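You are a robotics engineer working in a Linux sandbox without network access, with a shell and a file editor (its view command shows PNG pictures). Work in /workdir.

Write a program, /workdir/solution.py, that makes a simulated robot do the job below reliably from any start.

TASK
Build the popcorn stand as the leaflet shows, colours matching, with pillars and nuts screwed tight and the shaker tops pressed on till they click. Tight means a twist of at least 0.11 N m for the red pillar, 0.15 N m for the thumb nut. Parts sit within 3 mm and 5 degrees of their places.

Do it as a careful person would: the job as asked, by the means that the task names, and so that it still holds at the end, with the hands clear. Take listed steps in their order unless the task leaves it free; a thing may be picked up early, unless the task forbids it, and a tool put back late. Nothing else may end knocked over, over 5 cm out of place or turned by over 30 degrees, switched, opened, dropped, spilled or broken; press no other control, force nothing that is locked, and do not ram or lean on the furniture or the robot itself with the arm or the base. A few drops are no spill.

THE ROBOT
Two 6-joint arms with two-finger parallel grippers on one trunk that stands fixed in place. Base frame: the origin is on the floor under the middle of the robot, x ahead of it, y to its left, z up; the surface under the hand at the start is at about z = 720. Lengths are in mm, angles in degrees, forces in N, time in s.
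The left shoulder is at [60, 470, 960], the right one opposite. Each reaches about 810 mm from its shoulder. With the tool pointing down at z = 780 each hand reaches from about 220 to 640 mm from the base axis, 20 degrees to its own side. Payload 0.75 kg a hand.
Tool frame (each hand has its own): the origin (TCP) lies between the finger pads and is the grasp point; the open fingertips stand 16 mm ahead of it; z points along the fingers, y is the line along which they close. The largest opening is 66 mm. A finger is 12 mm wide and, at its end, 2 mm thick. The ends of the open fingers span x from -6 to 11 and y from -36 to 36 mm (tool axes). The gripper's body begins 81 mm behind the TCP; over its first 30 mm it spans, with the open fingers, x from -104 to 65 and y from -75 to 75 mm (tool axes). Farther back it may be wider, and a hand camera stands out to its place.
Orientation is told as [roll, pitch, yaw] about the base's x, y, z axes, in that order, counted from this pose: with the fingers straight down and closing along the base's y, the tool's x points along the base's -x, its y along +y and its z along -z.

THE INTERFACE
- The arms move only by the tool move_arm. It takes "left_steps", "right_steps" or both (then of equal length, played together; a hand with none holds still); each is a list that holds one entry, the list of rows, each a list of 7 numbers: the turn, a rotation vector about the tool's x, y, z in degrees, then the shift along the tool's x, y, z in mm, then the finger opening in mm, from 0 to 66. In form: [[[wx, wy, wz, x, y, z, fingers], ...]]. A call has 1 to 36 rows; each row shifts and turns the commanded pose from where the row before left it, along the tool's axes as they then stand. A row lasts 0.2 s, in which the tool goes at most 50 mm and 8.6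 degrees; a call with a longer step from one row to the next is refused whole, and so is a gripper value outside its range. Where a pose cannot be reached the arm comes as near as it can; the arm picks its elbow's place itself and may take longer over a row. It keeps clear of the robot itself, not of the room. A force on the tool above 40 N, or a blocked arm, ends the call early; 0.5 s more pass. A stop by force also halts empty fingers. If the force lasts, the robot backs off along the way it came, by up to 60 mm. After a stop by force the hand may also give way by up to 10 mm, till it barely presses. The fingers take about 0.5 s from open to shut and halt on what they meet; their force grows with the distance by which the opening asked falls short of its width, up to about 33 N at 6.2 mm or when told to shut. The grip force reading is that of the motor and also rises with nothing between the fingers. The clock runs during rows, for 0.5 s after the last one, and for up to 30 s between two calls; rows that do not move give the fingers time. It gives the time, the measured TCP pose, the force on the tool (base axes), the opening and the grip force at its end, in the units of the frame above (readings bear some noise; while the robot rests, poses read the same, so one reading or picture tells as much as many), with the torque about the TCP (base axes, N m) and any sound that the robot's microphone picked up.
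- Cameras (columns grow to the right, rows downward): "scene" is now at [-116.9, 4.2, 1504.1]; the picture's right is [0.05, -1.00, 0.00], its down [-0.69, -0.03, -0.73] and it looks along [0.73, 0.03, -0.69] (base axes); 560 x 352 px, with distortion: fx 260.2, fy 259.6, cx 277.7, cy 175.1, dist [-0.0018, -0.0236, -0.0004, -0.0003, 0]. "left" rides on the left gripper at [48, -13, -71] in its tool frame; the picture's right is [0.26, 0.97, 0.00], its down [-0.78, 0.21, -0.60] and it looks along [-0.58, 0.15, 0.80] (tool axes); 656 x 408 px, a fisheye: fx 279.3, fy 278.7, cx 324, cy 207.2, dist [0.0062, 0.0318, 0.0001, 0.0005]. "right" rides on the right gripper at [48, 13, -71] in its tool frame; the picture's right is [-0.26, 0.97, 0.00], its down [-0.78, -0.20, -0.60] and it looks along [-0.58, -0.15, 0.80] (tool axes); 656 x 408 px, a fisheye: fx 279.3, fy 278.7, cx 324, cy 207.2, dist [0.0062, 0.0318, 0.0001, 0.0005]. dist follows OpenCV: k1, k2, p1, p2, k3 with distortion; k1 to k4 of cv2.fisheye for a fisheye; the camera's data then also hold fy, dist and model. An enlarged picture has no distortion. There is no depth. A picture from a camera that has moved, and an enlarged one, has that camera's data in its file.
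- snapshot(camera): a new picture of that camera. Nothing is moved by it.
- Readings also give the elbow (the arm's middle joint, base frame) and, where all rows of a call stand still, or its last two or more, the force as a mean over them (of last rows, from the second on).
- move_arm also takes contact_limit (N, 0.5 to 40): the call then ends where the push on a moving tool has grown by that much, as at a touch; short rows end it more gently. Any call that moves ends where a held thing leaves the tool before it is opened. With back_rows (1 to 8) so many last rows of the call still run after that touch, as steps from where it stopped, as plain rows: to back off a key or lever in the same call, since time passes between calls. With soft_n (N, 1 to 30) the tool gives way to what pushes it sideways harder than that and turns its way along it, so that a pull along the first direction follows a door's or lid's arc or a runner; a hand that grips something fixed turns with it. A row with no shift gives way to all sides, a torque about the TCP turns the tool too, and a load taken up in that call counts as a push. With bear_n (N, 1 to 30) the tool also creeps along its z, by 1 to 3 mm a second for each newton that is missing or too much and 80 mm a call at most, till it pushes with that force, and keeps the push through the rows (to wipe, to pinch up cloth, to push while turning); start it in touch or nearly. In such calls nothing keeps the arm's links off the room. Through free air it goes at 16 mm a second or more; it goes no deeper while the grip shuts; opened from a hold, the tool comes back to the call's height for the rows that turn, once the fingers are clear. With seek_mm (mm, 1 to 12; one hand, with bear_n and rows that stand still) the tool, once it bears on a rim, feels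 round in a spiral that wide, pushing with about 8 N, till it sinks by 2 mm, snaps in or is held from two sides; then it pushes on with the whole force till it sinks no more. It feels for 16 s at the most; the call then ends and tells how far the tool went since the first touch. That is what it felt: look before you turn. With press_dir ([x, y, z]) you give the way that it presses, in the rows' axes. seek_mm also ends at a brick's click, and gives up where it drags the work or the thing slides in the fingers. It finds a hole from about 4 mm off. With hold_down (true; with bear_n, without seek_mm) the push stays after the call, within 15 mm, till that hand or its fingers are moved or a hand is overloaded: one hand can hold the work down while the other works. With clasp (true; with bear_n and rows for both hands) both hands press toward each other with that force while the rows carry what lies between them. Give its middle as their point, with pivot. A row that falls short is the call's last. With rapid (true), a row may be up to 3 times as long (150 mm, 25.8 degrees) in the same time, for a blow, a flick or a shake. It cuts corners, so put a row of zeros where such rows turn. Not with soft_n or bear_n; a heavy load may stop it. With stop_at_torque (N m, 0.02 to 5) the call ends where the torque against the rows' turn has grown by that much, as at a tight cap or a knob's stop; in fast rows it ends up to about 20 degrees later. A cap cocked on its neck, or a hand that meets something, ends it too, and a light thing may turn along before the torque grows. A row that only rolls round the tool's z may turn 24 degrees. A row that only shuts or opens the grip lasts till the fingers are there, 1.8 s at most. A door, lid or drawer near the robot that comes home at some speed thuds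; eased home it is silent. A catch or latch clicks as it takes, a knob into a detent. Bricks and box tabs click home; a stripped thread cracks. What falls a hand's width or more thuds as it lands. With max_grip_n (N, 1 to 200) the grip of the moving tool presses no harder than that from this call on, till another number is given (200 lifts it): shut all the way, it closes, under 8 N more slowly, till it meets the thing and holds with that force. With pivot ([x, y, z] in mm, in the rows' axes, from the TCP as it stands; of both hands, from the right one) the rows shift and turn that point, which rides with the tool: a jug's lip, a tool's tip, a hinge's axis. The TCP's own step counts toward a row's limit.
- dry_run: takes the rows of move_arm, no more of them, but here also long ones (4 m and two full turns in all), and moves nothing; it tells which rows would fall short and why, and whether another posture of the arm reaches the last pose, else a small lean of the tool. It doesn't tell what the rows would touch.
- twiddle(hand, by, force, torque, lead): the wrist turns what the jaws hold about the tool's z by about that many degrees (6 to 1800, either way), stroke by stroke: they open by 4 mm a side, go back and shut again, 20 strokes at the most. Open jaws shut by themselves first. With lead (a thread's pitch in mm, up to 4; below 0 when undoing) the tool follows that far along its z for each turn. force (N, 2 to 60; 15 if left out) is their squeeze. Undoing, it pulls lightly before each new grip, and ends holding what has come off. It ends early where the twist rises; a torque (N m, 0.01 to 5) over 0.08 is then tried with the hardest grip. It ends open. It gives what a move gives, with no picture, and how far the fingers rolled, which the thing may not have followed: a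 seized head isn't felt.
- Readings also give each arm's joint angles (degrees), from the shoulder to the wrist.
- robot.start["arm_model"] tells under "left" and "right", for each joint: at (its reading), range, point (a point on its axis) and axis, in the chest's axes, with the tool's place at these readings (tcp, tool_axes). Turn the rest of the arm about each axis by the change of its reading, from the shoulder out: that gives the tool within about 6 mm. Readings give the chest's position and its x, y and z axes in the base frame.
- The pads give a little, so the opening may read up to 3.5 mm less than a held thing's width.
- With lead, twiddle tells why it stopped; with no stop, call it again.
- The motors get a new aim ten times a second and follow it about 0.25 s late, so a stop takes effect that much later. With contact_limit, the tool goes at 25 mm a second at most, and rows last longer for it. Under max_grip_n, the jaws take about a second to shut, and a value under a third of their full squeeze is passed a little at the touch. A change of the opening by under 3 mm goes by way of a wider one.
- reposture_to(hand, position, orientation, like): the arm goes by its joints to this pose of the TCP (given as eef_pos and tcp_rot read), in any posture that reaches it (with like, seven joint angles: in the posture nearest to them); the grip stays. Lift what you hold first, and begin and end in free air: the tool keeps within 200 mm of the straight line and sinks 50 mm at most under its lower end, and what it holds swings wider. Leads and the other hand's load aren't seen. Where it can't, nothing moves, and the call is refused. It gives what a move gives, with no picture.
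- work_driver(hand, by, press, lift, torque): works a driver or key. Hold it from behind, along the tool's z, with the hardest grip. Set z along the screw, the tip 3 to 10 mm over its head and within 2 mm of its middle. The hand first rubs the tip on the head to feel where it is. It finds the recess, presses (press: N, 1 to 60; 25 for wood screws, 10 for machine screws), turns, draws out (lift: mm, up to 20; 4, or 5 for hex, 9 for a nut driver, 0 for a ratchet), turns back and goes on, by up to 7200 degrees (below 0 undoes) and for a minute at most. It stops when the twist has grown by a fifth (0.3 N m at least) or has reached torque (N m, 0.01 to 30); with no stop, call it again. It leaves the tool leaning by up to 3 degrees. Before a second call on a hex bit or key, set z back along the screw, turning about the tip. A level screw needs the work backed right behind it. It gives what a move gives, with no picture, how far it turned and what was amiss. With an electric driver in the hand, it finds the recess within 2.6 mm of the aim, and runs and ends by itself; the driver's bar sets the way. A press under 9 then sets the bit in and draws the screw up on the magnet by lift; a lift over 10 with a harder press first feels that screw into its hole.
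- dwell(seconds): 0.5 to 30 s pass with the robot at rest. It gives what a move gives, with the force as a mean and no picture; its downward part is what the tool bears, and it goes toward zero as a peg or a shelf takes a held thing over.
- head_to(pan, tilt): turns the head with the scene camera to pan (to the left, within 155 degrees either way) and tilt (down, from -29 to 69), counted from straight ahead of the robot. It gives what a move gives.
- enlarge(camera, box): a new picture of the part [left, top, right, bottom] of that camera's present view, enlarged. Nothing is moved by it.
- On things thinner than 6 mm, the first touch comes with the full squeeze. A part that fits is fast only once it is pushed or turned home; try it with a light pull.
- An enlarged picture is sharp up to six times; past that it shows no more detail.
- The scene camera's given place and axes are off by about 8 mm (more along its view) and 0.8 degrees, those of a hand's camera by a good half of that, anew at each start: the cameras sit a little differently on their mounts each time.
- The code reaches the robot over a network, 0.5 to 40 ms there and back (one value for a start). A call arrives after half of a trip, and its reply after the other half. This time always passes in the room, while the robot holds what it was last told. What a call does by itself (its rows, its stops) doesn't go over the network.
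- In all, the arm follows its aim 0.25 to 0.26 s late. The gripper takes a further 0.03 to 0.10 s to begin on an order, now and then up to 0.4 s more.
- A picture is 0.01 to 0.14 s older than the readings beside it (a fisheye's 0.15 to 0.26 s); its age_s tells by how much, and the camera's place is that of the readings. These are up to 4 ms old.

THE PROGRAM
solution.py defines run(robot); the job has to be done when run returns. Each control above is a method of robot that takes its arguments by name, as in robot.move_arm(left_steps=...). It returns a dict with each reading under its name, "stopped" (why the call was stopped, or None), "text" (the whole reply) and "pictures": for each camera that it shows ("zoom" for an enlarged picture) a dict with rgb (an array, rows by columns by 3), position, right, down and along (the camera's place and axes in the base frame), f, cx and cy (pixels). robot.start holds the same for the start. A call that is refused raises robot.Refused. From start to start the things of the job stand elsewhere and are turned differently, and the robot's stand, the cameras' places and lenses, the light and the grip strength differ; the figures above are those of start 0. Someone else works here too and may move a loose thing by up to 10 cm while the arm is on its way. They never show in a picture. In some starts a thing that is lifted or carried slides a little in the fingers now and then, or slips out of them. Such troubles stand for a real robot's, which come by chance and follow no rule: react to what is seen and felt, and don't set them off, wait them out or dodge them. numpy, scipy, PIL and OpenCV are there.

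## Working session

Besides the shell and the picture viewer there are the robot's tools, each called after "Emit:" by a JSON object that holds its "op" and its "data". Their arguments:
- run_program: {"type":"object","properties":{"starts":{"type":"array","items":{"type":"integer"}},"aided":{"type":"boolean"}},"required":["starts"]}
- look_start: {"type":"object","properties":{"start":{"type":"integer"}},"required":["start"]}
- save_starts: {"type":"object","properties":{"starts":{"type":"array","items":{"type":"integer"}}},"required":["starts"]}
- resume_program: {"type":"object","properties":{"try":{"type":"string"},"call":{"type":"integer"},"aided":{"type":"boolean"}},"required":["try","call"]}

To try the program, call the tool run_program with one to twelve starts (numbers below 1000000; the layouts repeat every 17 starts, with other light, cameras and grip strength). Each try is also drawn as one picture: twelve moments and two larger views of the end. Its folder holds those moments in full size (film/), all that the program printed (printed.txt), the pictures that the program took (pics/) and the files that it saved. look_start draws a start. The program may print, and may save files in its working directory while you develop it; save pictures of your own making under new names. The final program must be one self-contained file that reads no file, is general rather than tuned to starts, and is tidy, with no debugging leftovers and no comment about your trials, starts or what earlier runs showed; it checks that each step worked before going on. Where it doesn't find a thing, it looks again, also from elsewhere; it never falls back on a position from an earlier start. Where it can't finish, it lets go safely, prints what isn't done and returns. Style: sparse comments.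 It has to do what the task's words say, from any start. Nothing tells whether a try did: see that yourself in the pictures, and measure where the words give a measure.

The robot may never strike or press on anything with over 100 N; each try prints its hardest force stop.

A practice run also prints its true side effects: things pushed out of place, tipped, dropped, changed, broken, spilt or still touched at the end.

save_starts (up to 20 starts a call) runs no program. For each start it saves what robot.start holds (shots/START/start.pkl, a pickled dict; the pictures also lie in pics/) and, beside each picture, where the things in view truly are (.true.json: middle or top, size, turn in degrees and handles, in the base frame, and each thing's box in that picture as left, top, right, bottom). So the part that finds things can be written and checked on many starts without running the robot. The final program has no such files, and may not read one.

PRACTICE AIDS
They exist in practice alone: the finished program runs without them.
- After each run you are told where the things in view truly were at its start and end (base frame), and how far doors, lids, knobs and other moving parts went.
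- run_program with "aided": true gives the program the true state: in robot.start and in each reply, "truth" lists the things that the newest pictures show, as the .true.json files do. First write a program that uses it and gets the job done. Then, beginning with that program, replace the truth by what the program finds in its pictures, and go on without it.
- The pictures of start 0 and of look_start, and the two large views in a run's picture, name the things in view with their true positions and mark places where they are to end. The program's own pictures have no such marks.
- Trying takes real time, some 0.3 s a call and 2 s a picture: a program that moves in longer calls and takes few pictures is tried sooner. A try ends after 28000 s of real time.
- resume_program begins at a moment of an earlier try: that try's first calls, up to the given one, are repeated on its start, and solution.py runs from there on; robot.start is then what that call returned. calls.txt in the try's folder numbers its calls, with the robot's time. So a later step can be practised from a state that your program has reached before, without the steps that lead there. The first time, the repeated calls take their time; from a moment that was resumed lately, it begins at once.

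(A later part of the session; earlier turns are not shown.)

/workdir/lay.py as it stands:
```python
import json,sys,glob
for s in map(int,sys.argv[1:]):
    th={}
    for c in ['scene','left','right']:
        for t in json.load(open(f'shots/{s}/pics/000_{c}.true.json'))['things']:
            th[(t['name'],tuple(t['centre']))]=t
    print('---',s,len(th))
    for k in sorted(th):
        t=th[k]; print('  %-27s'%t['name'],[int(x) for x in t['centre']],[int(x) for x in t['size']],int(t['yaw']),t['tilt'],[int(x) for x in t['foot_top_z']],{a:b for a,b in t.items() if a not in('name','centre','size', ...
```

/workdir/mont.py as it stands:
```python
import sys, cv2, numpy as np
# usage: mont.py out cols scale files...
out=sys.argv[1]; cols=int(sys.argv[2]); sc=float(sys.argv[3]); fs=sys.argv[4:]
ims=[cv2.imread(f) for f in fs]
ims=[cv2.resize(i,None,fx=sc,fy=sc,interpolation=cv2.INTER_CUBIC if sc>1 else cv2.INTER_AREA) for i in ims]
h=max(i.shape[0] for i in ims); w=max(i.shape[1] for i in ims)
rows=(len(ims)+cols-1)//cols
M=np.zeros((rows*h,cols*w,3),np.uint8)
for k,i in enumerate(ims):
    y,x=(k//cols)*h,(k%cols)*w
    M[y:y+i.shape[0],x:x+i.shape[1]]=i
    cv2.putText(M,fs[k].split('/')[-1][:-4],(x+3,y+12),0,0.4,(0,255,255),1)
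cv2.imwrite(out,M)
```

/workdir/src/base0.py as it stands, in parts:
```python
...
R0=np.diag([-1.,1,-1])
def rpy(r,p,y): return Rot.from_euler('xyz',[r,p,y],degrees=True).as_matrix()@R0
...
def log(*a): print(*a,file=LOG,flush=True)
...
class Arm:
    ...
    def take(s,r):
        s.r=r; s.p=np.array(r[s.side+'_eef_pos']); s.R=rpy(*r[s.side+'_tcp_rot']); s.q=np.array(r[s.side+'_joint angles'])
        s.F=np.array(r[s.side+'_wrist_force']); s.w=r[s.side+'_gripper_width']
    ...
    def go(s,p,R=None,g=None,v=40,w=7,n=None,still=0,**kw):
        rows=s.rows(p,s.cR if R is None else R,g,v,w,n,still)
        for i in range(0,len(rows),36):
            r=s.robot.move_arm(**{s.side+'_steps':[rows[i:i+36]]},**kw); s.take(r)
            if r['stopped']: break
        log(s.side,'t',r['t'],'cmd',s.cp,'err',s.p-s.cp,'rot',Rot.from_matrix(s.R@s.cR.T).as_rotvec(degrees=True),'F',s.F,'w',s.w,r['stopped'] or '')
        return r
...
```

Emit:
{"op": "run_program", "data": {"starts": [2,19], "aided": true}}

```text
start 2: the program ran to its end; ended at 112 s after 110 calls; force stops 0; side effects: none; picture: runs/006_start2/film.png
truly, at the start (base frame, mm): popcorn stand base middle [531.0, 8.0, 736.0], turned -91.0 degrees; tub rack middle [558.0, 295.0, 749.0], turned -90.0 degrees; popcorn sign middle [658.0, 295.0, 775.0], turned -90.0 degrees; blue striped popcorn tub middle [723.0, -286.0, 763.0], turned -23.0 degrees; salt shaker middle [669.0, -422.0, 762.0], turned -82.0 degrees; yellow striped popcorn tub middle [615.0, -294.0, 772.0], turned -12.0 degrees; cheese shaker middle [564.0, -493.0, 753.0], turned 172.0 degrees; red striped popcorn tub middle [304.0, -330.0, 763.0], turned -135.0 degrees; chilli shaker middle [314.0, -58.0, 753.0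], turned 57.0 degrees; red pillar middle [387.0, 314.0, 751.0], turned 28.0 degrees; thumb nut middle [436.0, 291.0, 739.0], turned -100.0 degrees; red pillar middle [376.0, 182.0, 751.0], turned -166.0 degrees; thumb nut middle [479.0, 481.0, 730.0], turned -145.0 degrees; blue shaker top middle [399.0, 33.0, 728.0], turned 160.0 degrees; yellow shaker top middle [556.0, -191.0, 737.0], turned -133.0 degrees; red shaker top middle [313.0, -194.0, 728.0], turned -95.0 degrees
truly, at the end (base frame, mm): popcorn stand base middle [531.0, 8.0, 736.0], turned -91.0 degrees; tub rack middle [558.0, 295.0, 749.0], turned -90.0 degrees; popcorn sign middle [658.0, 295.0, 775.0], turned -90.0 degrees; blue striped popcorn tub middle [723.0, -286.0, 763.0], turned -23.0 degrees; salt shaker middle [669.0, -422.0, 762.0], turned -82.0 degrees; yellow striped popcorn tub middle [615.0, -294.0, 772.0], turned -12.0 degrees; cheese shaker middle [564.0, -493.0, 753.0], turned 172.0 degrees; red striped popcorn tub middle [304.0, -330.0, 763.0], turned -135.0 degrees; chilli shaker middle [288.0, -75.0, 753.0], turned 61.0 degrees; red pillar middle [387.0, 314.0, 751.0], turned 28.0 degrees; thumb nut middle [436.0, 291.0, 739.0], turned -100.0 degrees; red pillar middle [376.0, 182.0, 751.0], turned -166.0 degrees; thumb nut middle [479.0, 481.0, 730.0], turned -145.0 degrees; blue shaker top middle [399.0, 33.0, 728.0], turned 160.0 degrees; yellow shaker top middle [556.0, -191.0, 737.0], turned -133.0 degrees; red shaker top middle [313.0, -194.0, 728.0], turned -95.0 degrees

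start 19: the program ran to its end; ended at 110 s after 110 calls; force stops 1, the hardest at 40 N; side effects: none; picture: runs/006_start19/film.png
truly, at the start (base frame, mm): popcorn stand base middle [531.0, 7.0, 736.0], turned -91.0 degrees; tub rack middle [558.0, 295.0, 749.0], turned -90.0 degrees; popcorn sign middle [658.0, 295.0, 775.0], turned -90.0 degrees; blue striped popcorn tub middle [723.0, -287.0, 763.0], turned -23.0 degrees; salt shaker middle [669.0, -422.0, 762.0], turned -82.0 degrees; yellow striped popcorn tub middle [615.0, -294.0, 772.0], turned -12.0 degrees; cheese shaker middle [564.0, -494.0, 753.0], turned 172.0 degrees; red striped popcorn tub middle [304.0, -331.0, 763.0], turned -135.0 degrees; chilli shaker middle [314.0, -58.0, 753.0], turned 57.0 degrees; red pillar middle [387.0, 314.0, 751.0], turned 28.0 degrees; thumb nut middle [436.0, 291.0, 739.0], turned -100.0 degrees; red pillar middle [376.0, 182.0, 751.0], turned -166.0 degrees; thumb nut middle [479.0, 481.0, 730.0], turned -145.0 degrees; blue shaker top middle [399.0, 33.0, 728.0], turned 160.0 degrees; yellow shaker top middle [556.0, -191.0, 737.0], turned -133.0 degrees; red shaker top middle [313.0, -194.0, 728.0], turned -95.0 degrees
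truly, at the end (base frame, mm): popcorn stand base middle [531.0, 7.0, 736.0], turned -91.0 degrees; tub rack middle [558.0, 295.0, 749.0], turned -90.0 degrees; popcorn sign middle [658.0, 295.0, 775.0], turned -90.0 degrees; blue striped popcorn tub middle [723.0, -287.0, 763.0], turned -23.0 degrees; salt shaker middle [669.0, -422.0, 762.0], turned -82.0 degrees; yellow striped popcorn tub middle [615.0, -294.0, 772.0], turned -12.0 degrees; cheese shaker middle [564.0, -494.0, 753.0], turned 172.0 degrees; red striped popcorn tub middle [304.0, -331.0, 763.0], turned -135.0 degrees; chilli shaker middle [287.0, -75.0, 753.0], turned 59.0 degrees; red pillar middle [387.0, 314.0, 751.0], turned 28.0 degrees; thumb nut middle [436.0, 291.0, 739.0], turned -100.0 degrees; red pillar middle [376.0, 182.0, 751.0], turned -166.0 degrees; thumb nut middle [479.0, 481.0, 730.0], turned -145.0 degrees; blue shaker top middle [399.0, 33.0, 728.0], turned 160.0 degrees; yellow shaker top middle [556.0, -191.0, 737.0], turned -133.0 degrees; red shaker top middle [313.0, -194.0, 728.0], turned -95.0 degrees
```

```bash
cd /workdir; D=$(ls -d runs/*_start2 | tail -1); head -32 $D/log.txt; ls $D/pics/*.png | xargs -n1 basename | tr '\n' ' '
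```

```text
left t 6.8 cmd [ 400.  100. 1000.] err [-0.4  0.4  0.1] rot [-0.1  0.  -0.2] F [-6.5  7.  -3. ] w 65.9 
left t 8.0 cmd [480.   0. 900.] err [-32.2  41.1  44.4] rot [-0.3 -0.3 -0.1] F [-3.6  4.5  0.1] w 65.9 
left t 9.4 cmd [480.   0. 850.] err [-33.9  42.6  27.9] rot [ 1.2  1.1 -0. ] F [ 12.8 -14.2   0.2] w 65.9 
left t 10.8 cmd [500.   0. 800.] err [-34.2  42.4  43.4] rot [0.2 0.2 0.2] F [-5.7  5.1  1.4] w 65.9 
left t 11.6 cmd [500.   0. 860.] err [-31.5  38.9  19.4] rot [ -1.6 -13.4   0.4] F [-5.7  6.7  9.8] w 65.9 
left t 12.5 cmd [540.   0. 860.] err [-71.4  37.8  15.9] rot [ -1.5 -28.3   0.5] F [-5.1  4.8  6.9] w 65.9 
left t 15.1 cmd [400.   0. 860.] err [-59.3  42.7 -71. ] rot [  0.1 -26.6  -0.3] F [ 1.4 -4.3 -1.6] w 65.9 
left t 17.5 cmd [500.  60. 860.] err [-72.8  46.9 -36.9] rot [  1.  -25.8  -0.2] F [ 0.9  0.3 -5.7] w 65.9 
left t 19.9 cmd [530. 100. 860.] err [-74.5  43.7 -19.4] rot [  0.7 -26.   -0.1] F [ 6.1 -7.2 -3.1] w 65.9 
left t 22.3 cmd [560.  80. 880.] err [-86.1  44.6   2.9] rot [ -0.2 -26.6   0.4] F [-5.7  6.3  0.3] w 65.9 
left t 24.7 cmd [530. 100. 860.] err [-74.6  44.  -19. ] rot [  1.  -25.6  -0.2] F [ 6.3 -7.  -3.1] w 65.9 
left t 28.3 cmd [480.   0. 860.] err [-67.9  44.6 -30.9] rot [ -0.1 -26.8   0.1] F [-4.9  7.3  0.4] w 65.9 
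left t 30.7 cmd [480. -60. 880.] err [-76.9  44.9 -33.4] rot [  0.2 -26.8  -0.4] F [-4.4  8.9  1.2] w 65.9 
left t 33.1 cmd [ 500. -100.  880.] err [-77.   44.6 -25.3] rot [  0.3 -26.7  -0.3] F [-7.3 14.3  0. ] w 65.9 
left t 36.7 cmd [480.   0. 860.] err [-69.5  45.2 -43.3] rot [  0.9 -25.9  -0.2] F [ 5.1 -8.9 -4. ] w 65.9 
left t 38.3 cmd [380.  60. 860.] err [-56.5  45.5 -82.5] rot [  1.1 -26.4  -0.2] F [ 4.  -7.2 -4.4] w 65.9 
left t 39.9 cmd [450. -20. 860.] err [-62.8  44.2 -45. ] rot [  0.  -26.7   0.1] F [-5.  12.4  0.9] w 65.9 
left t 42.1 cmd [450.  60. 860.] err [-66.7  44.3 -53. ] rot [  0.6 -26.1  -0. ] F [ 4.1 -5.8 -4.9] w 65.9 
left t 43.7 cmd [450.   0. 960.] err [-111.8   44.8  -54.9] rot [ -0.3 -26.8  -0.1] F [-4.3  8.  -1. ] w 65.9 
left t 45.3 cmd [480.   0. 850.] err [-64.5  46.8 -29.6] rot [  0.2 -26.4   0.5] F [-3.8  6.8  3. ] w 65.9 
left t 46.8 cmd [480.   0. 850.] err [-63.9  46.2 -29.7] rot [  0.1 -26.6   0.3] F [-2.1  4.   1.8] w 39.9 
left t 48.2 cmd [480.   0. 850.] err [-63.8  45.2 -29.3] rot [  0.  -26.8   0.1] F [-0.8  2.2  2.6] w 25.0 
left t 49.6 cmd [480.   0. 850.] err [-64.2  45.  -29.5] rot [ -0.1 -26.7   0.2] F [-4.4  6.7  0.7] w 0.0 
2.99 times; it has an f, cx and cy of its own {'position': array([340.4,  30.9, 861.6]), 'right': array([-0.2,  1. , -0.1]), 'down': array([0.4, 0.2, 0.9]), 'along': array([ 0.9,  0.2, -0.5]), 'f': 834.3, 'cx': 327.8, 'cy': 476.2, 'age_s': 0.214, 'rgb': (656, 656, 3)}
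0.92 times; it has an f, cx and cy of its own {'position': array([340.4,  30.9, 861.6]), 'right': array([-0.2,  1. , -0.1]), 'down': array([0.4, 0.2, 0.9]), 'along': array([ 0.9,  0.2, -0.5]), 'f': 257.2, 'cx': 325.5, 'cy': 436.1, 'age_s': 0.207, 'rgb': (656, 656, 3)}
3.03 times; it has an f, cx and cy of its own {'position': array([340.4,  30.9, 861.6]), 'right': array([-0.2,  1. , -0.1]), 'down': array([0.4, 0.2, 0.9]), 'along': array([ 0.9,  0.2, -0.5]), 'f': 846.3, 'cx': -430.8, 'cy': 1010.7, 'age_s': 0.211, 'rgb': (656, 656, 3)}
left t 53.0 cmd [480.   0. 900.] err [-84.6  45.4 -48.9] rot [  1.  -26.1  -0. ] F [ 3.9 -5.5 -3.6] w 65.9 
left t 56.2 cmd [ 400.  100. 1000.] err [-120.6   41.9  -86.6] rot [  0.5 -26.6  -0.5] F [ 3.3 -5.9 -3.1] w 65.9 
left t 58.2 cmd [ 250.  430. 1080.] err [ -88.4  -61.2 -159.6] rot [ -0.8 -27.3   0.3] F [ 0.9 -2.7  1.3] w 65.9 
right t 60.7 cmd [ 400. -100. 1000.] err [-1.4 -1.9  1.6] rot [0.  0.  0.1] F [-7.2 -8.1 -3.3] w 65.9 
right t 62.2 cmd [480.   0. 900.] err [-31.  -41.5  44.7] rot [ 0.5 -0.4  0.1] F [0.  0.3 2.2] w 65.9 
right t 63.6 cmd [480.   0. 850.] err [-35.  -45.8  20.1] rot [-1.7  1.6  0. ] F [ 3.8  3.9 -3.2] w 65.9 
000_left.png 000_right.png 000_scene.png 006_left.png 008_left.png 010_left.png 012_left.png 015_left.png 017_left.png 019_left.png 022_left.png 024_left.png 026_left.png 029_left.png 031_left.png 033_left.png 036_left.png 038_left.png 040_left.png 043_left.png 045_left.png 047_left.png 048_scene.png 049_zoom.png 051_left.png 053_left.png 055_left.png 056_zoom.png 057_zoom.png 058_zoom.png 061_zoom.png 067_right.png 070_right.png 072_right.png 074_right.png 076_right.png 079_right.png 081_right.png 083_right.png 086_right.png 088_right.png 091_right.png 093_right.png 095_right.png 098_right.png 100_right.png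 102_right.png 105_right.png 107_right.png 109_right.png 110_scene.png 111_zoom.png 113_right.png 115_right.png 117_right.png 118_zoom.png 119_zoom.png 120_zoom.png 123_zoom.png 
```

```bash
cd /workdir; D=runs/006_start2; python3 - <<'E'
import pickle
m,d=pickle.load(open('/workdir/runs/006_start2/data.pkl','rb'))
for i in (0,3):
    print('\n'.join(l for l in d[i][1]['text'].split('\n') if not l.startswith(('right','chest'))));print(d[i][1]['stopped'], [k for k in d[i][1] if not k.startswith(('left_','right_'))])
E
python3 mont.py v/a.png 3 0.8 $D/pics/006_left.png $D/pics/010_left.png $D/pics/055_left.png $D/pics/049_zoom.png $D/pics/061_zoom.png $D/pics/123_zoom.png
```

```text
t: 8.0
left_eef_pos: [447.8, 41.1, 944.4]
left_tcp_rot: [-0.3, -0.3, -0.1]
left_wrist_force: [-3.6, 4.5, 0.1]
left_wrist_torque: [-0.14, 0.01, -0.02]
left_gripper_width: 65.9
left_grasp_force: 0.1
left_joint angles: [47.9, 59.1, 0.0, 15.2, 0.1, 105.3, 47.8]
left_elbow: [253.1, 256.0, 1063.0]
left hand out of reach, approached as far as the arm can: row 3 (row 3: the arm is stretched; short by 3.0 mm and 0.0 degrees)
left joints allow a turn about the tool's z of: [220.0, -120.0]
head pan, tilt: [-0.1, 44.9]
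None ['stopped', 'text', 't', 'left hand out of reach, approached as far as the arm can', "left joints allow a turn about the tool's z of", 'chest position', 'chest axes', 'head pan, tilt', 'truth', 'pictures']
t: 11.6
left_eef_pos: [468.5, 38.9, 879.4]
left_tcp_rot: [-1.6, 1.6, 0.2]
left_wrist_force: [-5.7, 6.7, 9.8]
left_wrist_torque: [-0.01, -0.04, 0.04]
left_gripper_width: 65.9
left_grasp_force: 0.0
left_joint angles: [45.8, 66.7, 0.0, 12.7, 2.3, 100.6, 46.4]
left_elbow: [268.1, 256.1, 1023.9]
left hand out of reach, approached as far as the arm can: row 1 (row 1: joint 2 at its end (1 is at the shoulder); short by 8.0 mm and 2.0 degrees)
left joints allow a turn about the tool's z of: [220.0, -120.0]
head pan, tilt: [-0.1, 44.9]
None ['stopped', 'text', 't', 'left hand out of reach, approached as far as the arm can', "left joints allow a turn about the tool's z of", 'chest position', 'chest axes', 'head pan, tilt', 'truth', 'pictures']
```

View /workdir/v/a.png

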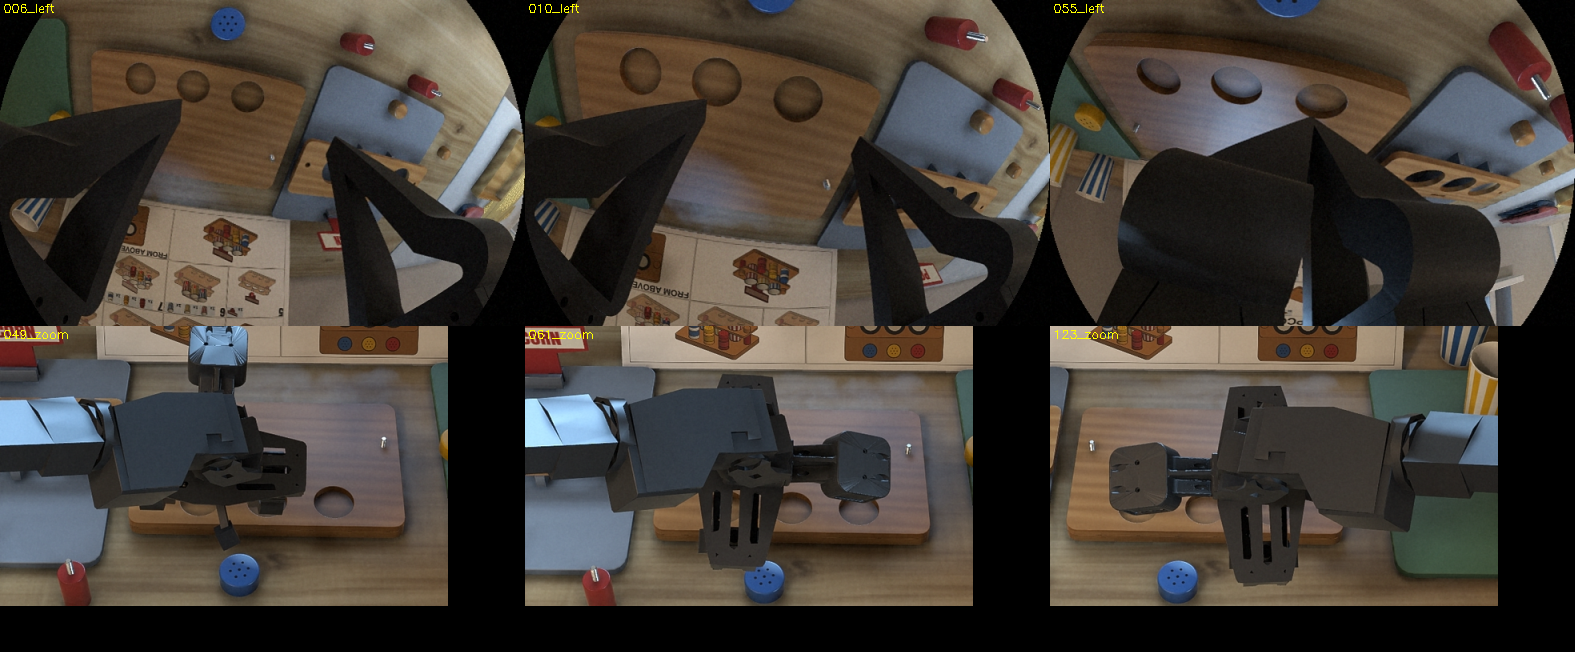

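```bash
cd /workdir
python3 - <<'E'
import pickle,numpy as np
from scipy.spatial.transform import Rotation as Rot
np.set_printoptions(precision=3,suppress=True,linewidth=200)
for s in (0,5,8):
  d=pickle.load(open(f'shots/{s}/start.pkl','rb'))
  print(d['chest position'],d['chest axes'])
  for h in ('left','right'):
    m=d['arm_model'][h]
    P=np.array(m['point']+[m['tcp']]);A=np.array(m['axis']);T=np.array(m['tool_axes']).T
    for i in range(7):
        if i==2: continue
        R=Rot.from_rotvec(-A[i]/np.linalg.norm(A[i])*m['at'][i],degrees=True).as_matrix()
        P[i+1:]=(P[i+1:]-P[i])@R.T+P[i];A[i+1:]=A[i+1:]@R.T;T=R@T
    print(h,P.round(1).tolist(),A.round(2).tolist(),T.round(2).tolist())
E
cat > rect.py <<'E'
import pickle,numpy as np,cv2
def rect(c,z,x0,x1,y0,y1,res):
    X,Y=np.meshgrid(np.arange(x1,x0,-res),np.arange(y1,y0,-res),indexing='ij')
    d=np.stack([X,Y,0*X+z],-1)-c['position']
    u=c['f']*(d@c['right'])/(d@c['along'])+c['cx'];v=c['f']*(d@c['down'])/(d@c['along'])+c['cy']
    return cv2.remap(c['rgb'],u.astype('f4'),v.astype('f4'),cv2.INTER_CUBIC)
if __name__=='__main__':
    p=pickle.load(open('runs/005_start8/survey.pkl','rb'))
    a=rect(p[2],740,430,650,-160,160,.4); b=rect(p[1],753,490,710,150,470,.4)
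    cv2.imwrite('v/a.png',np.hstack([b,a])[...,::-1])
E
python3 rect.py
```

```text
[0.0, -0.1, 960.0] [[1.0, 0.0004, 0.0], [-0.0004, 1.0, 0.0], [0.0, 0.0, 1.0]]
left [[60.0, 470.0, -48.0], [60.0, 470.0, 0.0], [60.0, 470.0, 0.0], [119.6, 470.0, 300.0], [119.5, 470.0, 499.9], [119.5, 469.9, 600.0], [119.5, 470.0, 704.7], [119.4, 470.0, 799.7]] [[0.0, 0.0, -1.0], [0.0, 1.0, 0.0], [0.0, 0.0, 0.0], [0.0, 1.0, -0.0], [0.0, 0.0, -1.0], [-0.0, 1.0, -0.0], [0.0, 0.0, -1.0]] [[1.0, 0.0, -0.0], [-0.0, 1.0, -0.0], [0.0, -0.0, 1.0]]
right [[60.0, -470.0, -48.1], [60.0, -470.0, 0.0], [60.0, -470.0, 0.0], [119.6, -470.0, 300.0], [119.6, -470.0, 500.0], [119.6, -469.9, 600.0], [119.6, -470.0, 704.7], [119.5, -470.0, 799.7]] [[0.0, 0.0, 1.0], [-0.0, 1.0, 0.0], [0.0, 0.0, 0.0], [-0.0, 1.0, 0.0], [0.0, 0.0, 1.0], [0.0, 1.0, -0.0], [0.0, 0.0, 1.0]] [[1.0, -0.0, -0.0], [0.0, 1.0, 0.0], [0.0, -0.0, 1.0]]
[0.2, 0.1, 960.1] [[1.0, 0.0, 0.0], [0.0, 1.0, 0.0], [0.0, 0.0, 1.0]]
left [[60.0, 470.0, -48.0], [60.0, 470.0, 0.0], [60.0, 470.0, 0.0], [119.6, 470.0, 300.0], [119.6, 470.0, 500.0], [119.6, 470.0, 600.0], [119.6, 470.0, 704.7], [119.5, 470.0, 799.7]] [[0.0, 0.0, -1.0], [-0.0, 1.0, 0.0], [0.0, 0.0, 0.0], [-0.0, 1.0, -0.0], [-0.0, -0.0, -1.0], [-0.0, 1.0, -0.0], [-0.0, -0.0, -1.0]] [[1.0, 0.0, -0.0], [-0.0, 1.0, 0.0], [0.0, -0.0, 1.0]]
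right [[60.0, -470.0, -48.1], [60.0, -470.0, 0.0], [60.0, -470.0, 0.0], [119.6, -470.0, 300.0], [119.5, -470.0, 499.9], [119.4, -470.0, 600.0], [119.5, -470.0, 704.8], [119.4, -470.1, 799.8]] [[0.0, 0.0, 1.0], [-0.0, 1.0, 0.0], [0.0, 0.0, 0.0], [-0.0, 1.0, 0.0], [-0.0, -0.0, 1.0], [-0.0, 1.0, 0.0], [-0.0, -0.0, 1.0]] [[1.0, -0.0, -0.0], [0.0, 1.0, -0.0], [0.0, 0.0, 1.0]]
[-0.0, -0.1, 960.0] [[1.0, 0.0, 0.0], [0.0, 1.0, 0.0], [0.0, 0.0, 1.0]]
left [[60.0, 470.0, -48.0], [60.0, 470.0, 0.0], [60.0, 470.0, 0.0], [119.5, 470.0, 300.0], [119.5, 470.0, 500.0], [119.5, 470.0, 600.0], [119.5, 470.0, 704.8], [119.4, 470.0, 799.7]] [[0.0, 0.0, -1.0], [0.0, 1.0, 0.0], [0.0, 0.0, 0.0], [0.0, 1.0, -0.0], [-0.0, -0.0, -1.0], [0.0, 1.0, -0.0], [-0.0, -0.0, -1.0]] [[1.0, 0.0, -0.0], [-0.0, 1.0, 0.0], [0.0, -0.0, 1.0]]
right [[60.0, -470.0, -48.1], [60.0, -470.0, -0.0], [60.0, -470.0, -0.0], [119.6, -470.0, 300.0], [119.5, -470.0, 500.0], [119.5, -470.0, 599.9], [119.5, -470.1, 704.7], [119.4, -470.0, 799.8]] [[0.0, 0.0, 1.0], [-0.0, 1.0, 0.0], [0.0, 0.0, 0.0], [-0.0, 1.0, -0.0], [0.0, 0.0, 1.0], [-0.0, 1.0, 0.0], [0.0, -0.0, 1.0]] [[1.0, -0.0, -0.0], [0.0, 1.0, -0.0], [0.0, -0.0, 1.0]]
```

View /workdir/v/a.png

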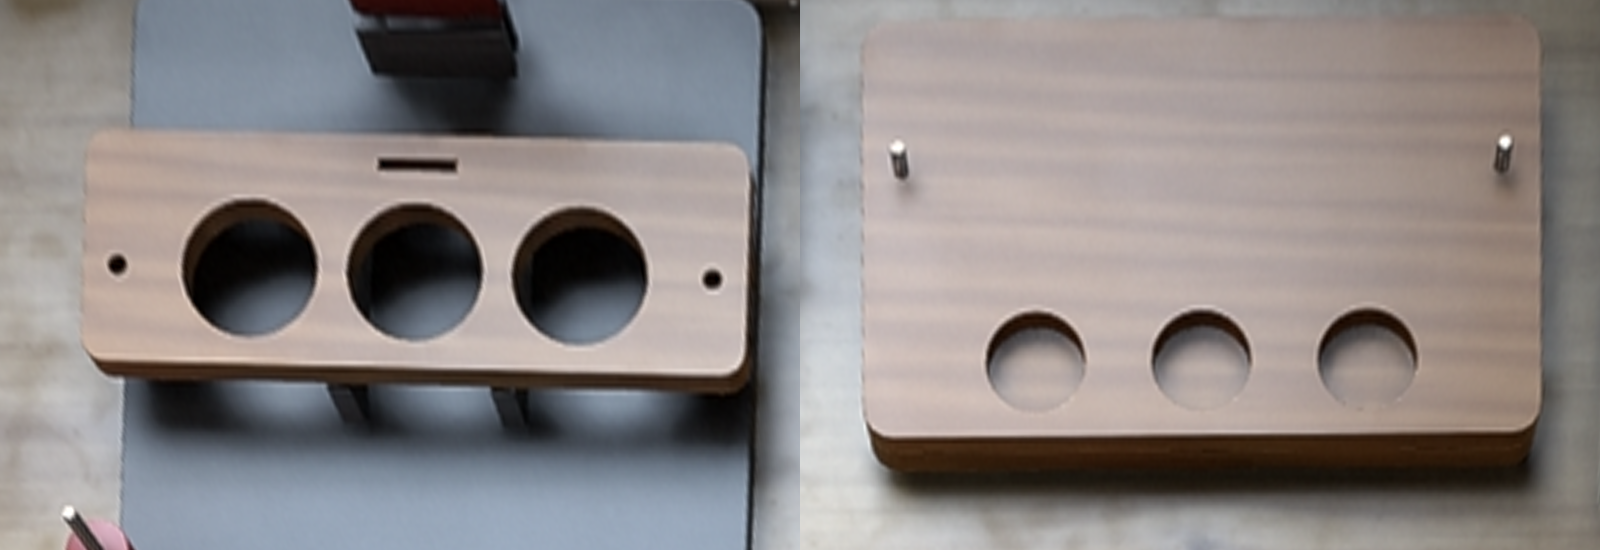

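```bash
cd /workdir; cat >> src/base0.py <<'E'
UP=np.hypot(59.55,300); UPA=np.degrees(np.arctan2(59.55,300))
def rz(a): a=np.radians(a); c,s=np.cos(a),np.sin(a); return np.array([[c,-s,0],[s,c,0],[0,0,1.]])
def ry(a): a=np.radians(a); c,s=np.cos(a),np.sin(a); return np.array([[c,0,s],[0,1.,0],[-s,0,c]])
SH={'left':np.array([60,470,960.]),'right':np.array([60,-470,960.])}
def fk(side,q):
    R=rz(q[0])@ry(q[1]); p=SH[side]+R@[59.55,0,300]; R=R@ry(q[2]); p=p+R@[0,0,300.]
    R=R@rz(q[3])@ry(q[4])@rz(q[5]); return p+R@[0,0,199.7],R
def ik(side,p,R):
    w=p-199.7*R[:,2]-SH[side]; a1=np.degrees(np.arctan2(w[1],w[0])); r=np.hypot(w[0],w[1]); d=np.linalg.norm(w)
    c=(d*d-UP*UP-300**2)/(2*UP*300)
    if abs(c)>np.cos(np.radians(12)): return None
    b=np.arccos(c); q2=np.degrees(np.arctan2(r,w[2])-np.arctan2(300*np.sin(b),UP+300*c))-UPA; q3=np.degrees(b)+UPA
    M=(rz(a1)@ry(q2+q3)).T@R
    q=np.array([a1,q2,q3,np.degrees(np.arctan2(M[1,2],M[0,2])),np.degrees(np.arccos(M[2,2])),np.degrees(np.arctan2(M[2,1],-M[2,0]))])
    if q2>69 or q[4]>124 or abs(q[3])>170 or abs(q[5])>170: return None
    return q
def qof(side,r):
    q=np.array(r[side+'_joint angles'])[[0,1,3,4,5,6]]
    return q*([-1,1,1,-1,1,-1] if side=='left' else 1)
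def jgo(A,q1,**kw):
    q0=ik(A.side,A.cp,A.cR); n=int(np.ceil(np.sum(np.abs(q1-q0)*[1.3,1.3,1,1,1,1])/6))+1
    rows=[]
    for i in range(1,n+1):
        rows+=A.rows(*fk(A.side,q0+(q1-q0)*i/n),v=49,w=8.5)
    rows+=[[0]*6+[A.g]]*2
    for i in range(0,len(rows),36):
        r=A.robot.move_arm(**{A.side+'_steps':[rows[i:i+36]]},**kw); A.take(r)
    log(A.side,'t',r['t'],'cmd',A.cp,'err',A.p-A.cp,'rot',Rot.from_matrix(A.R@A.cR.T).as_rotvec(degrees=True),'dq',qof(A.side,r)-q1,'F',A.F,r['stopped'] or '',[v for k,v in r.items() if 'reach' in k])
    return r
E
cat src/base0.py - > solution.py <<'E'
def run(robot):
    L=Arm(robot,'left');R=Arm(robot,'right')
    B=np.array([t for t in robot.start['truth'] if 'base' in t['name']][0]['centre'])
    r=robot.move_arm(left_steps=[L.rows([250,430,1080],R0,n=12)],right_steps=[R.rows([250,-430,1080],R0,n=12)])
    robot.head_to(pan=0,tilt=45)
    data=[]
    rng=np.random.default_rng(0)
    for A,sg in ((L,1),(R,-1)):
        A.go((380,150*sg,950))
        k=0
        while k<26:
            p=np.array([rng.uniform(320,560),sg*rng.uniform(-80,330),rng.uniform(850,960)])
            az=np.degrees(np.arctan2(*(p-SH[A.side])[1::-1]))
            tilt=rng.choice([0,0,20,40,50]); lean=rng.uniform(-30,30)
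            Rt=rz(az+lean)@ry(180-tilt)@rz(rng.uniform(-160,160))
            q=ik(A.side,p,Rt)
            if q is None or q[4]<15: continue
            d=Rt.T@(B-p)-[48,-13*sg,-71]; d/=np.linalg.norm(d)
            if d@[-.2,0,.98]<np.cos(np.radians(25)): continue
            q0=ik(A.side,A.cp,A.cR)
            if min(fk(A.side,q0+(q-q0)*t)[0][2] for t in np.linspace(0,1,9))<845: continue
            r=jgo(A,q); k+=1
            c=robot.snapshot(camera=A.side)['pictures'][A.side]
            data.append((A.side,r,c))
        jgo(A,ik(A.side,np.array([420,80*sg,860.]),rpy(0,0,-45*sg)))
        for d in ([.5,0,0],[-.5,0,0],[0,.5,0],[0,0,-.5],[0,0,1]):
            for i in range(6):
                r=A.go(A.cp+d)
                if sg==1: data.append((A.side,r,robot.snapshot(camera=A.side)['pictures'][A.side]))
        for i in range(3):
            r=robot.dwell(seconds=2);A.take(r);log('dwell',A.p-A.cp,A.F)
        A.go((380,150*sg,950));A.go([250,430*sg,1080])
    pickle.dump((robot.start['arm_model'],data),open('data.pkl','wb'))
E
```

```text
(no output)
```

Emit:
{"op": "run_program", "data": {"starts": [12,29], "aided": true}}

```text
start 12: the program ran to its end; ended at 642 s after 253 calls; force stops 0; side effects: none; picture: runs/007_start12/film.png
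truly, at the start (base frame, mm): popcorn stand base middle [445.0, -16.0, 736.0], turned 94.0 degrees; tub rack middle [558.0, 295.0, 749.0], turned -90.0 degrees; popcorn sign middle [658.0, 295.0, 775.0], turned -90.0 degrees; blue striped popcorn tub middle [777.0, -424.0, 763.0], turned -16.0 degrees; salt shaker middle [310.0, -255.0, 753.0], turned -116.0 degrees; yellow striped popcorn tub middle [582.0, -223.0, 772.0], turned -117.0 degrees; cheese shaker middle [605.0, -351.0, 762.0], turned 120.0 degrees; red striped popcorn tub middle [741.0, -245.0, 745.0], turned -73.0 degrees; chilli shaker middle [480.0, -235.0, 762.0], turned 17.0 degrees; red pillar middle [479.0, 480.0, 751.0], turned -58.0 degrees; thumb nut middle [364.0, 230.0, 730.0], turned 168.0 degrees; red pillar middle [398.0, 464.0, 751.0], turned -27.0 degrees; thumb nut middle [457.0, 280.0, 739.0], turned 32.0 degrees; blue shaker top middle [396.0, -195.0, 733.0], turned 75.0 degrees; yellow shaker top middle [626.0, -110.0, 728.0], turned -12.0 degrees; red shaker top middle [297.0, -353.0, 728.0], turned -35.0 degrees
truly, at the end (base frame, mm): popcorn stand base middle [445.0, -16.0, 736.0], turned 94.0 degrees; tub rack middle [558.0, 295.0, 749.0], turned -90.0 degrees; popcorn sign middle [658.0, 295.0, 775.0], turned -90.0 degrees; blue striped popcorn tub middle [777.0, -424.0, 763.0], turned -16.0 degrees; salt shaker middle [310.0, -255.0, 753.0], turned -116.0 degrees; yellow striped popcorn tub middle [582.0, -223.0, 772.0], turned -117.0 degrees; cheese shaker middle [605.0, -351.0, 762.0], turned 120.0 degrees; red striped popcorn tub middle [741.0, -245.0, 745.0], turned -73.0 degrees; chilli shaker middle [480.0, -235.0, 762.0], turned 17.0 degrees; red pillar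 middle [479.0, 480.0, 751.0], turned -58.0 degrees; thumb nut middle [364.0, 230.0, 730.0], turned 168.0 degrees; red pillar middle [398.0, 464.0, 751.0], turned -27.0 degrees; thumb nut middle [457.0, 280.0, 739.0], turned 32.0 degrees; blue shaker top middle [396.0, -195.0, 733.0], turned 75.0 degrees; yellow shaker top middle [626.0, -110.0, 728.0], turned -12.0 degrees; red shaker top middle [297.0, -353.0, 728.0], turned -35.0 degrees

start 29: the program ran to its end; ended at 636 s after 253 calls; force stops 0; side effects: none; picture: runs/007_start29/film.png
truly, at the start (base frame, mm): popcorn stand base middle [445.0, -16.0, 736.0], turned 94.0 degrees; tub rack middle [558.0, 295.0, 749.0], turned -90.0 degrees; popcorn sign middle [658.0, 295.0, 775.0], turned -90.0 degrees; blue striped popcorn tub middle [777.0, -424.0, 763.0], turned -16.0 degrees; salt shaker middle [310.0, -255.0, 753.0], turned -116.0 degrees; yellow striped popcorn tub middle [582.0, -223.0, 772.0], turned -117.0 degrees; cheese shaker middle [605.0, -351.0, 762.0], turned 120.0 degrees; red striped popcorn tub middle [741.0, -245.0, 745.0], turned -73.0 degrees; chilli shaker middle [480.0, -235.0, 762.0], turned 17.0 degrees; red pillar middle [479.0, 480.0, 751.0], turned -58.0 degrees; thumb nut middle [364.0, 230.0, 730.0], turned 168.0 degrees; red pillar middle [398.0, 464.0, 751.0], turned -27.0 degrees; thumb nut middle [457.0, 280.0, 739.0], turned 32.0 degrees; blue shaker top middle [396.0, -195.0, 733.0], turned 75.0 degrees; yellow shaker top middle [626.0, -110.0, 728.0], turned -12.0 degrees; red shaker top middle [297.0, -353.0, 728.0], turned -35.0 degrees
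truly, at the end (base frame, mm): popcorn stand base middle [445.0, -16.0, 736.0], turned 94.0 degrees; tub rack middle [558.0, 295.0, 749.0], turned -90.0 degrees; popcorn sign middle [658.0, 295.0, 775.0], turned -90.0 degrees; blue striped popcorn tub middle [777.0, -424.0, 763.0], turned -16.0 degrees; salt shaker middle [310.0, -255.0, 753.0], turned -116.0 degrees; yellow striped popcorn tub middle [582.0, -223.0, 772.0], turned -117.0 degrees; cheese shaker middle [605.0, -351.0, 762.0], turned 120.0 degrees; red striped popcorn tub middle [741.0, -245.0, 745.0], turned -73.0 degrees; chilli shaker middle [480.0, -235.0, 762.0], turned 17.0 degrees; red pillar middle [479.0, 480.0, 751.0], turned -58.0 degrees; thumb nut middle [364.0, 230.0, 730.0], turned 168.0 degrees; red pillar middle [398.0, 464.0, 751.0], turned -27.0 degrees; thumb nut middle [457.0, 280.0, 739.0], turned 32.0 degrees; blue shaker top middle [396.0, -195.0, 733.0], turned 75.0 degrees; yellow shaker top middle [626.0, -110.0, 728.0], turned -12.0 degrees; red shaker top middle [297.0, -353.0, 728.0], turned -35.0 degrees
```

```bash
cd /workdir; D=$(ls -d runs/*_start12 | tail -1); sed -n '1,12p;28,62p' $D/log.txt | cut -c1-170
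```

```text
left t 6.4 cmd [380. 150. 950.] err [-5.   1.   2.6] rot [-0.3  0.3  0.2] F [-6.3  5.9 -2.5] w 66.0 
left t 11.6 cmd [450.   42.9 896.5] err [ 0.1 -0.5  7.1] rot [-0.2 -0.4 -0.3] dq [ 0.1 -0.7 -0.3  0.3  0.5 -0. ] F [-1.3  1.1  1.4]  []
left t 18.2 cmd [356.1 104.6 937.6] err [ 1.8 -0.4 -2.5] rot [0.3 0.6 0.1] dq [ 0.2  0.7 -0.6  0.2  0.4 -0.4] F [ 6.7 -4.8 -2.1]  []
left t 28.9 cmd [347.6 218.9 952. ] err [-0.7 -1.9 -0.4] rot [-0.3  0.1 -0.4] dq [-0.1  0.2 -0.  -0.7  0.1  0.8] F [ 6.4 -3.5 -0.6]  []
left t 44.4 cmd [449.3 101.5 952.4] err [-1.6  2.4  1.3] rot [-0.3  0.1  0. ] dq [ 0.2 -0.5  0.7 -0.6  0.1  0.6] F [-6.   3.3  0.9]  []
left t 61.3 cmd [374.2 -28.9 881.7] err [ 0.3 -0.5  2.5] rot [-0.1 -0.3  0. ] dq [-0.1 -0.  -0.5  0.2  0.3 -0. ] F [-4.7  7.4 -0.1]  []
left t 78.2 cmd [354.9  86.7 950.1] err [ 1.6  0.4 -2.7] rot [ 0.4 -0.2  0.5] dq [-0.1  0.5 -0.1  0.8  0.5 -0.9] F [ 3.9 -7.9 -1.7]  []
left t 93.4 cmd [411.4  96.2 903.8] err [-2.4  0.3  2.7] rot [-0.1  0.   0. ] dq [-0.1 -0.6  0.6 -0.   0.  -0.1] F [-7.7  8.2 -1.3]  []
left t 102.8 cmd [394.1  30.6 944.9] err [ 1.2  1.2 -6.8] rot [0.8 0.3 0.1] dq [ 0.1  0.7  0.   0.3  0.1 -0.1] F [ 7.8 -7.7 -1.1]  []
left t 112.1 cmd [353.9 194.7 928.6] err [-1.6 -2.2 -1.3] rot [-0.3  0.3 -0.3] dq [-0.2  0.3  0.1 -1.2  0.1  1. ] F [ 6.8 -5.4 -1.5]  []
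left t 125.4 cmd [407.   91.2 909.6] err [-1.5  3.   2.7] rot [-0.1  0.  -0. ] dq [ 0.2 -0.8  0.7 -0.1  0.1  0.2] F [-6.6  6.2 -0.9]  []
left t 137.0 cmd [402.   18.  940.4] err [0.8 1.1 3. ] rot [-0.1 -0.   0.6] dq [ 0.2 -0.2 -0.2 -0.1  0.4 -0.3] F [-9.6 12.7 -2.5]  []
left t 312.4 cmd [420.  80. 860.] err [-2.9  0.2  2.8] rot [-0.1  0.1 -0.4] dq [-0.2 -0.7  0.7 -0.1 -0.   0.3] F [-6.7  7.  -0.2]  []
left t 313.1 cmd [420.5  80.  860. ] err [-3.2  0.5  2.2] rot [-0.1  0.1 -0.4] F [-7.4  8.1  0.4] w 66.0 
left t 313.9 cmd [421.  80. 860.] err [-2.9 -0.4  3.1] rot [-0.1  0.1 -0.3] F [-9.   8.7 -1.5] w 66.0 
left t 314.7 cmd [421.5  80.  860. ] err [-2.9 -0.9  2.9] rot [-0.1  0.1 -0.3] F [-7.6  8.5  0.6] w 66.0 
left t 315.5 cmd [422.  80. 860.] err [-3.4 -0.6  3.2] rot [-0.1  0.1 -0.3] F [-8.4  9.2 -1.1] w 66.0 
left t 316.2 cmd [422.5  80.  860. ] err [-3.8 -0.6  3.2] rot [-0.1  0.1 -0.3] F [-7.4  7.5  0.8] w 66.0 
left t 317.0 cmd [423.  80. 860.] err [-4.2 -0.7  3.3] rot [-0.1  0.1 -0.3] F [-7.7  7.8 -1. ] w 66.0 
left t 317.8 cmd [422.5  80.  860. ] err [-3.1 -1.3  3.8] rot [-0.1  0.1 -0.3] F [-9.2 10.2 -1. ] w 66.0 
left t 318.6 cmd [422.  80. 860.] err [-2.5 -1.3  3.9] rot [-0.1  0.1 -0.3] F [-4.4  4.7  1.7] w 66.0 
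left t 319.4 cmd [421.5  80.  860. ] err [-1.9 -1.3  3.8] rot [-0.1  0.1 -0.3] F [-3.3  3.7  0.8] w 66.0 
left t 320.2 cmd [421.  80. 860.] err [-1.4 -1.3  3.8] rot [-0.1  0.1 -0.3] F [-0.6  1.6  0.8] w 66.0 
left t 321.0 cmd [420.5  80.  860. ] err [-0.8 -1.3  3.7] rot [-0.1  0.1 -0.3] F [-0.8  1.1  1.9] w 66.0 
left t 321.8 cmd [420.  80. 860.] err [-0.2 -1.5  3.6] rot [-0.1  0.  -0.3] F [ 2.9 -2.1  1.3] w 66.0 
left t 322.6 cmd [420.   80.5 860. ] err [-0.2 -1.9  3.4] rot [-0.1  0.1 -0.3] F [ 2.4 -3.2  1.6] w 66.0 
left t 323.4 cmd [420.  81. 860.] err [-1.3 -1.6  1.4] rot [ 0.   0.1 -0.3] F [ 5.2 -5.7  1. ] w 66.0 
left t 324.2 cmd [420.   81.5 860. ] err [-1.3 -2.   1.2] rot [ 0.   0.1 -0.3] F [ 5. -5.  2.] w 66.0 
left t 325.0 cmd [420.  82. 860.] err [-1.7 -1.7 -0.4] rot [ 0.1  0.3 -0.3] F [ 5.4 -6.   1. ] w 66.0 
left t 325.8 cmd [420.   82.5 860. ] err [-1.8 -2.  -0.5] rot [ 0.1  0.3 -0.3] F [ 5.9 -6.4  1.5] w 66.0 
left t 326.6 cmd [420.  83. 860.] err [-1.8 -2.4 -0.6] rot [ 0.1  0.3 -0.3] F [ 5.9 -6.1  0.9] w 66.0 
left t 327.4 cmd [420.   83.  859.5] err [-2.  -2.4 -0.8] rot [ 0.1  0.3 -0.2] F [ 6.1 -6.4  0. ] w 66.0 
left t 328.2 cmd [420.  83. 859.] err [-2.  -2.3 -0.4] rot [ 0.1  0.3 -0.2] F [ 4.5 -5.6  0.7] w 66.0 
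left t 329.0 cmd [420.   83.  858.5] err [-2.1 -2.2  0.1] rot [ 0.1  0.3 -0.2] F [ 4.6 -5.6  0.5] w 66.0 
left t 329.8 cmd [420.  83. 858.] err [-2.  -2.3  0.5] rot [ 0.1  0.3 -0.2] F [ 4.6 -4.7  0.1] w 66.0 
left t 330.6 cmd [420.   83.  857.5] err [-2.1 -1.9  0.3] rot [ 0.1  0.3 -0.2] F [ 5.3 -6.8  1.3] w 66.0 
left t 331.3 cmd [420.  83. 857.] err [-2.4 -1.6 -0.2] rot [ 0.2  0.4 -0.2] F [ 5.1 -6.1  0.2] w 66.0 
left t 332.1 cmd [420.  83. 858.] err [-2.4 -1.5 -1.3] rot [ 0.2  0.4 -0.2] F [ 0.6 -0.9 -0.8] w 66.0 
left t 332.9 cmd [420.  83. 859.] err [-2.6 -1.3 -2.2] rot [ 0.3  0.4 -0.2] F [-0.4  0.4 -1.9] w 66.0 
left t 333.7 cmd [420.  83. 860.] err [-2.6 -1.2 -3.1] rot [ 0.3  0.4 -0.2] F [-1.6  0.4 -0.8] w 66.0 
left t 334.5 cmd [420.  83. 861.] err [-2.6 -1.1 -4. ] rot [ 0.3  0.4 -0.2] F [-0.7 -0.4 -1.3] w 66.0 
left t 335.3 cmd [420.  83. 862.] err [-3.  -0.2 -4.9] rot [ 0.4  0.6 -0.2] F [-0.7  0.6 -2.4] w 66.0 
left t 336.1 cmd [420.  83. 863.] err [-3.2  0.3 -5.7] rot [ 0.6  0.6 -0.2] F [-1.8  1.6 -2.8] w 66.0 
dwell [-2.7 -0.1 -5.1] [-1.9  2.5 -1.9]
dwell [-2.5 -0.2 -4.6] [-1.4  0.9 -1.9]
dwell [-2.2 -0.1 -3.8] [ 0.4 -1.6 -0.4]
left t 344.9 cmd [380. 150. 950.] err [ 2.1 -1.6 -2. ] rot [ 0.2  0.4 -0.1] F [ 7.5 -6.7 -0.2] w 66.0 
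```

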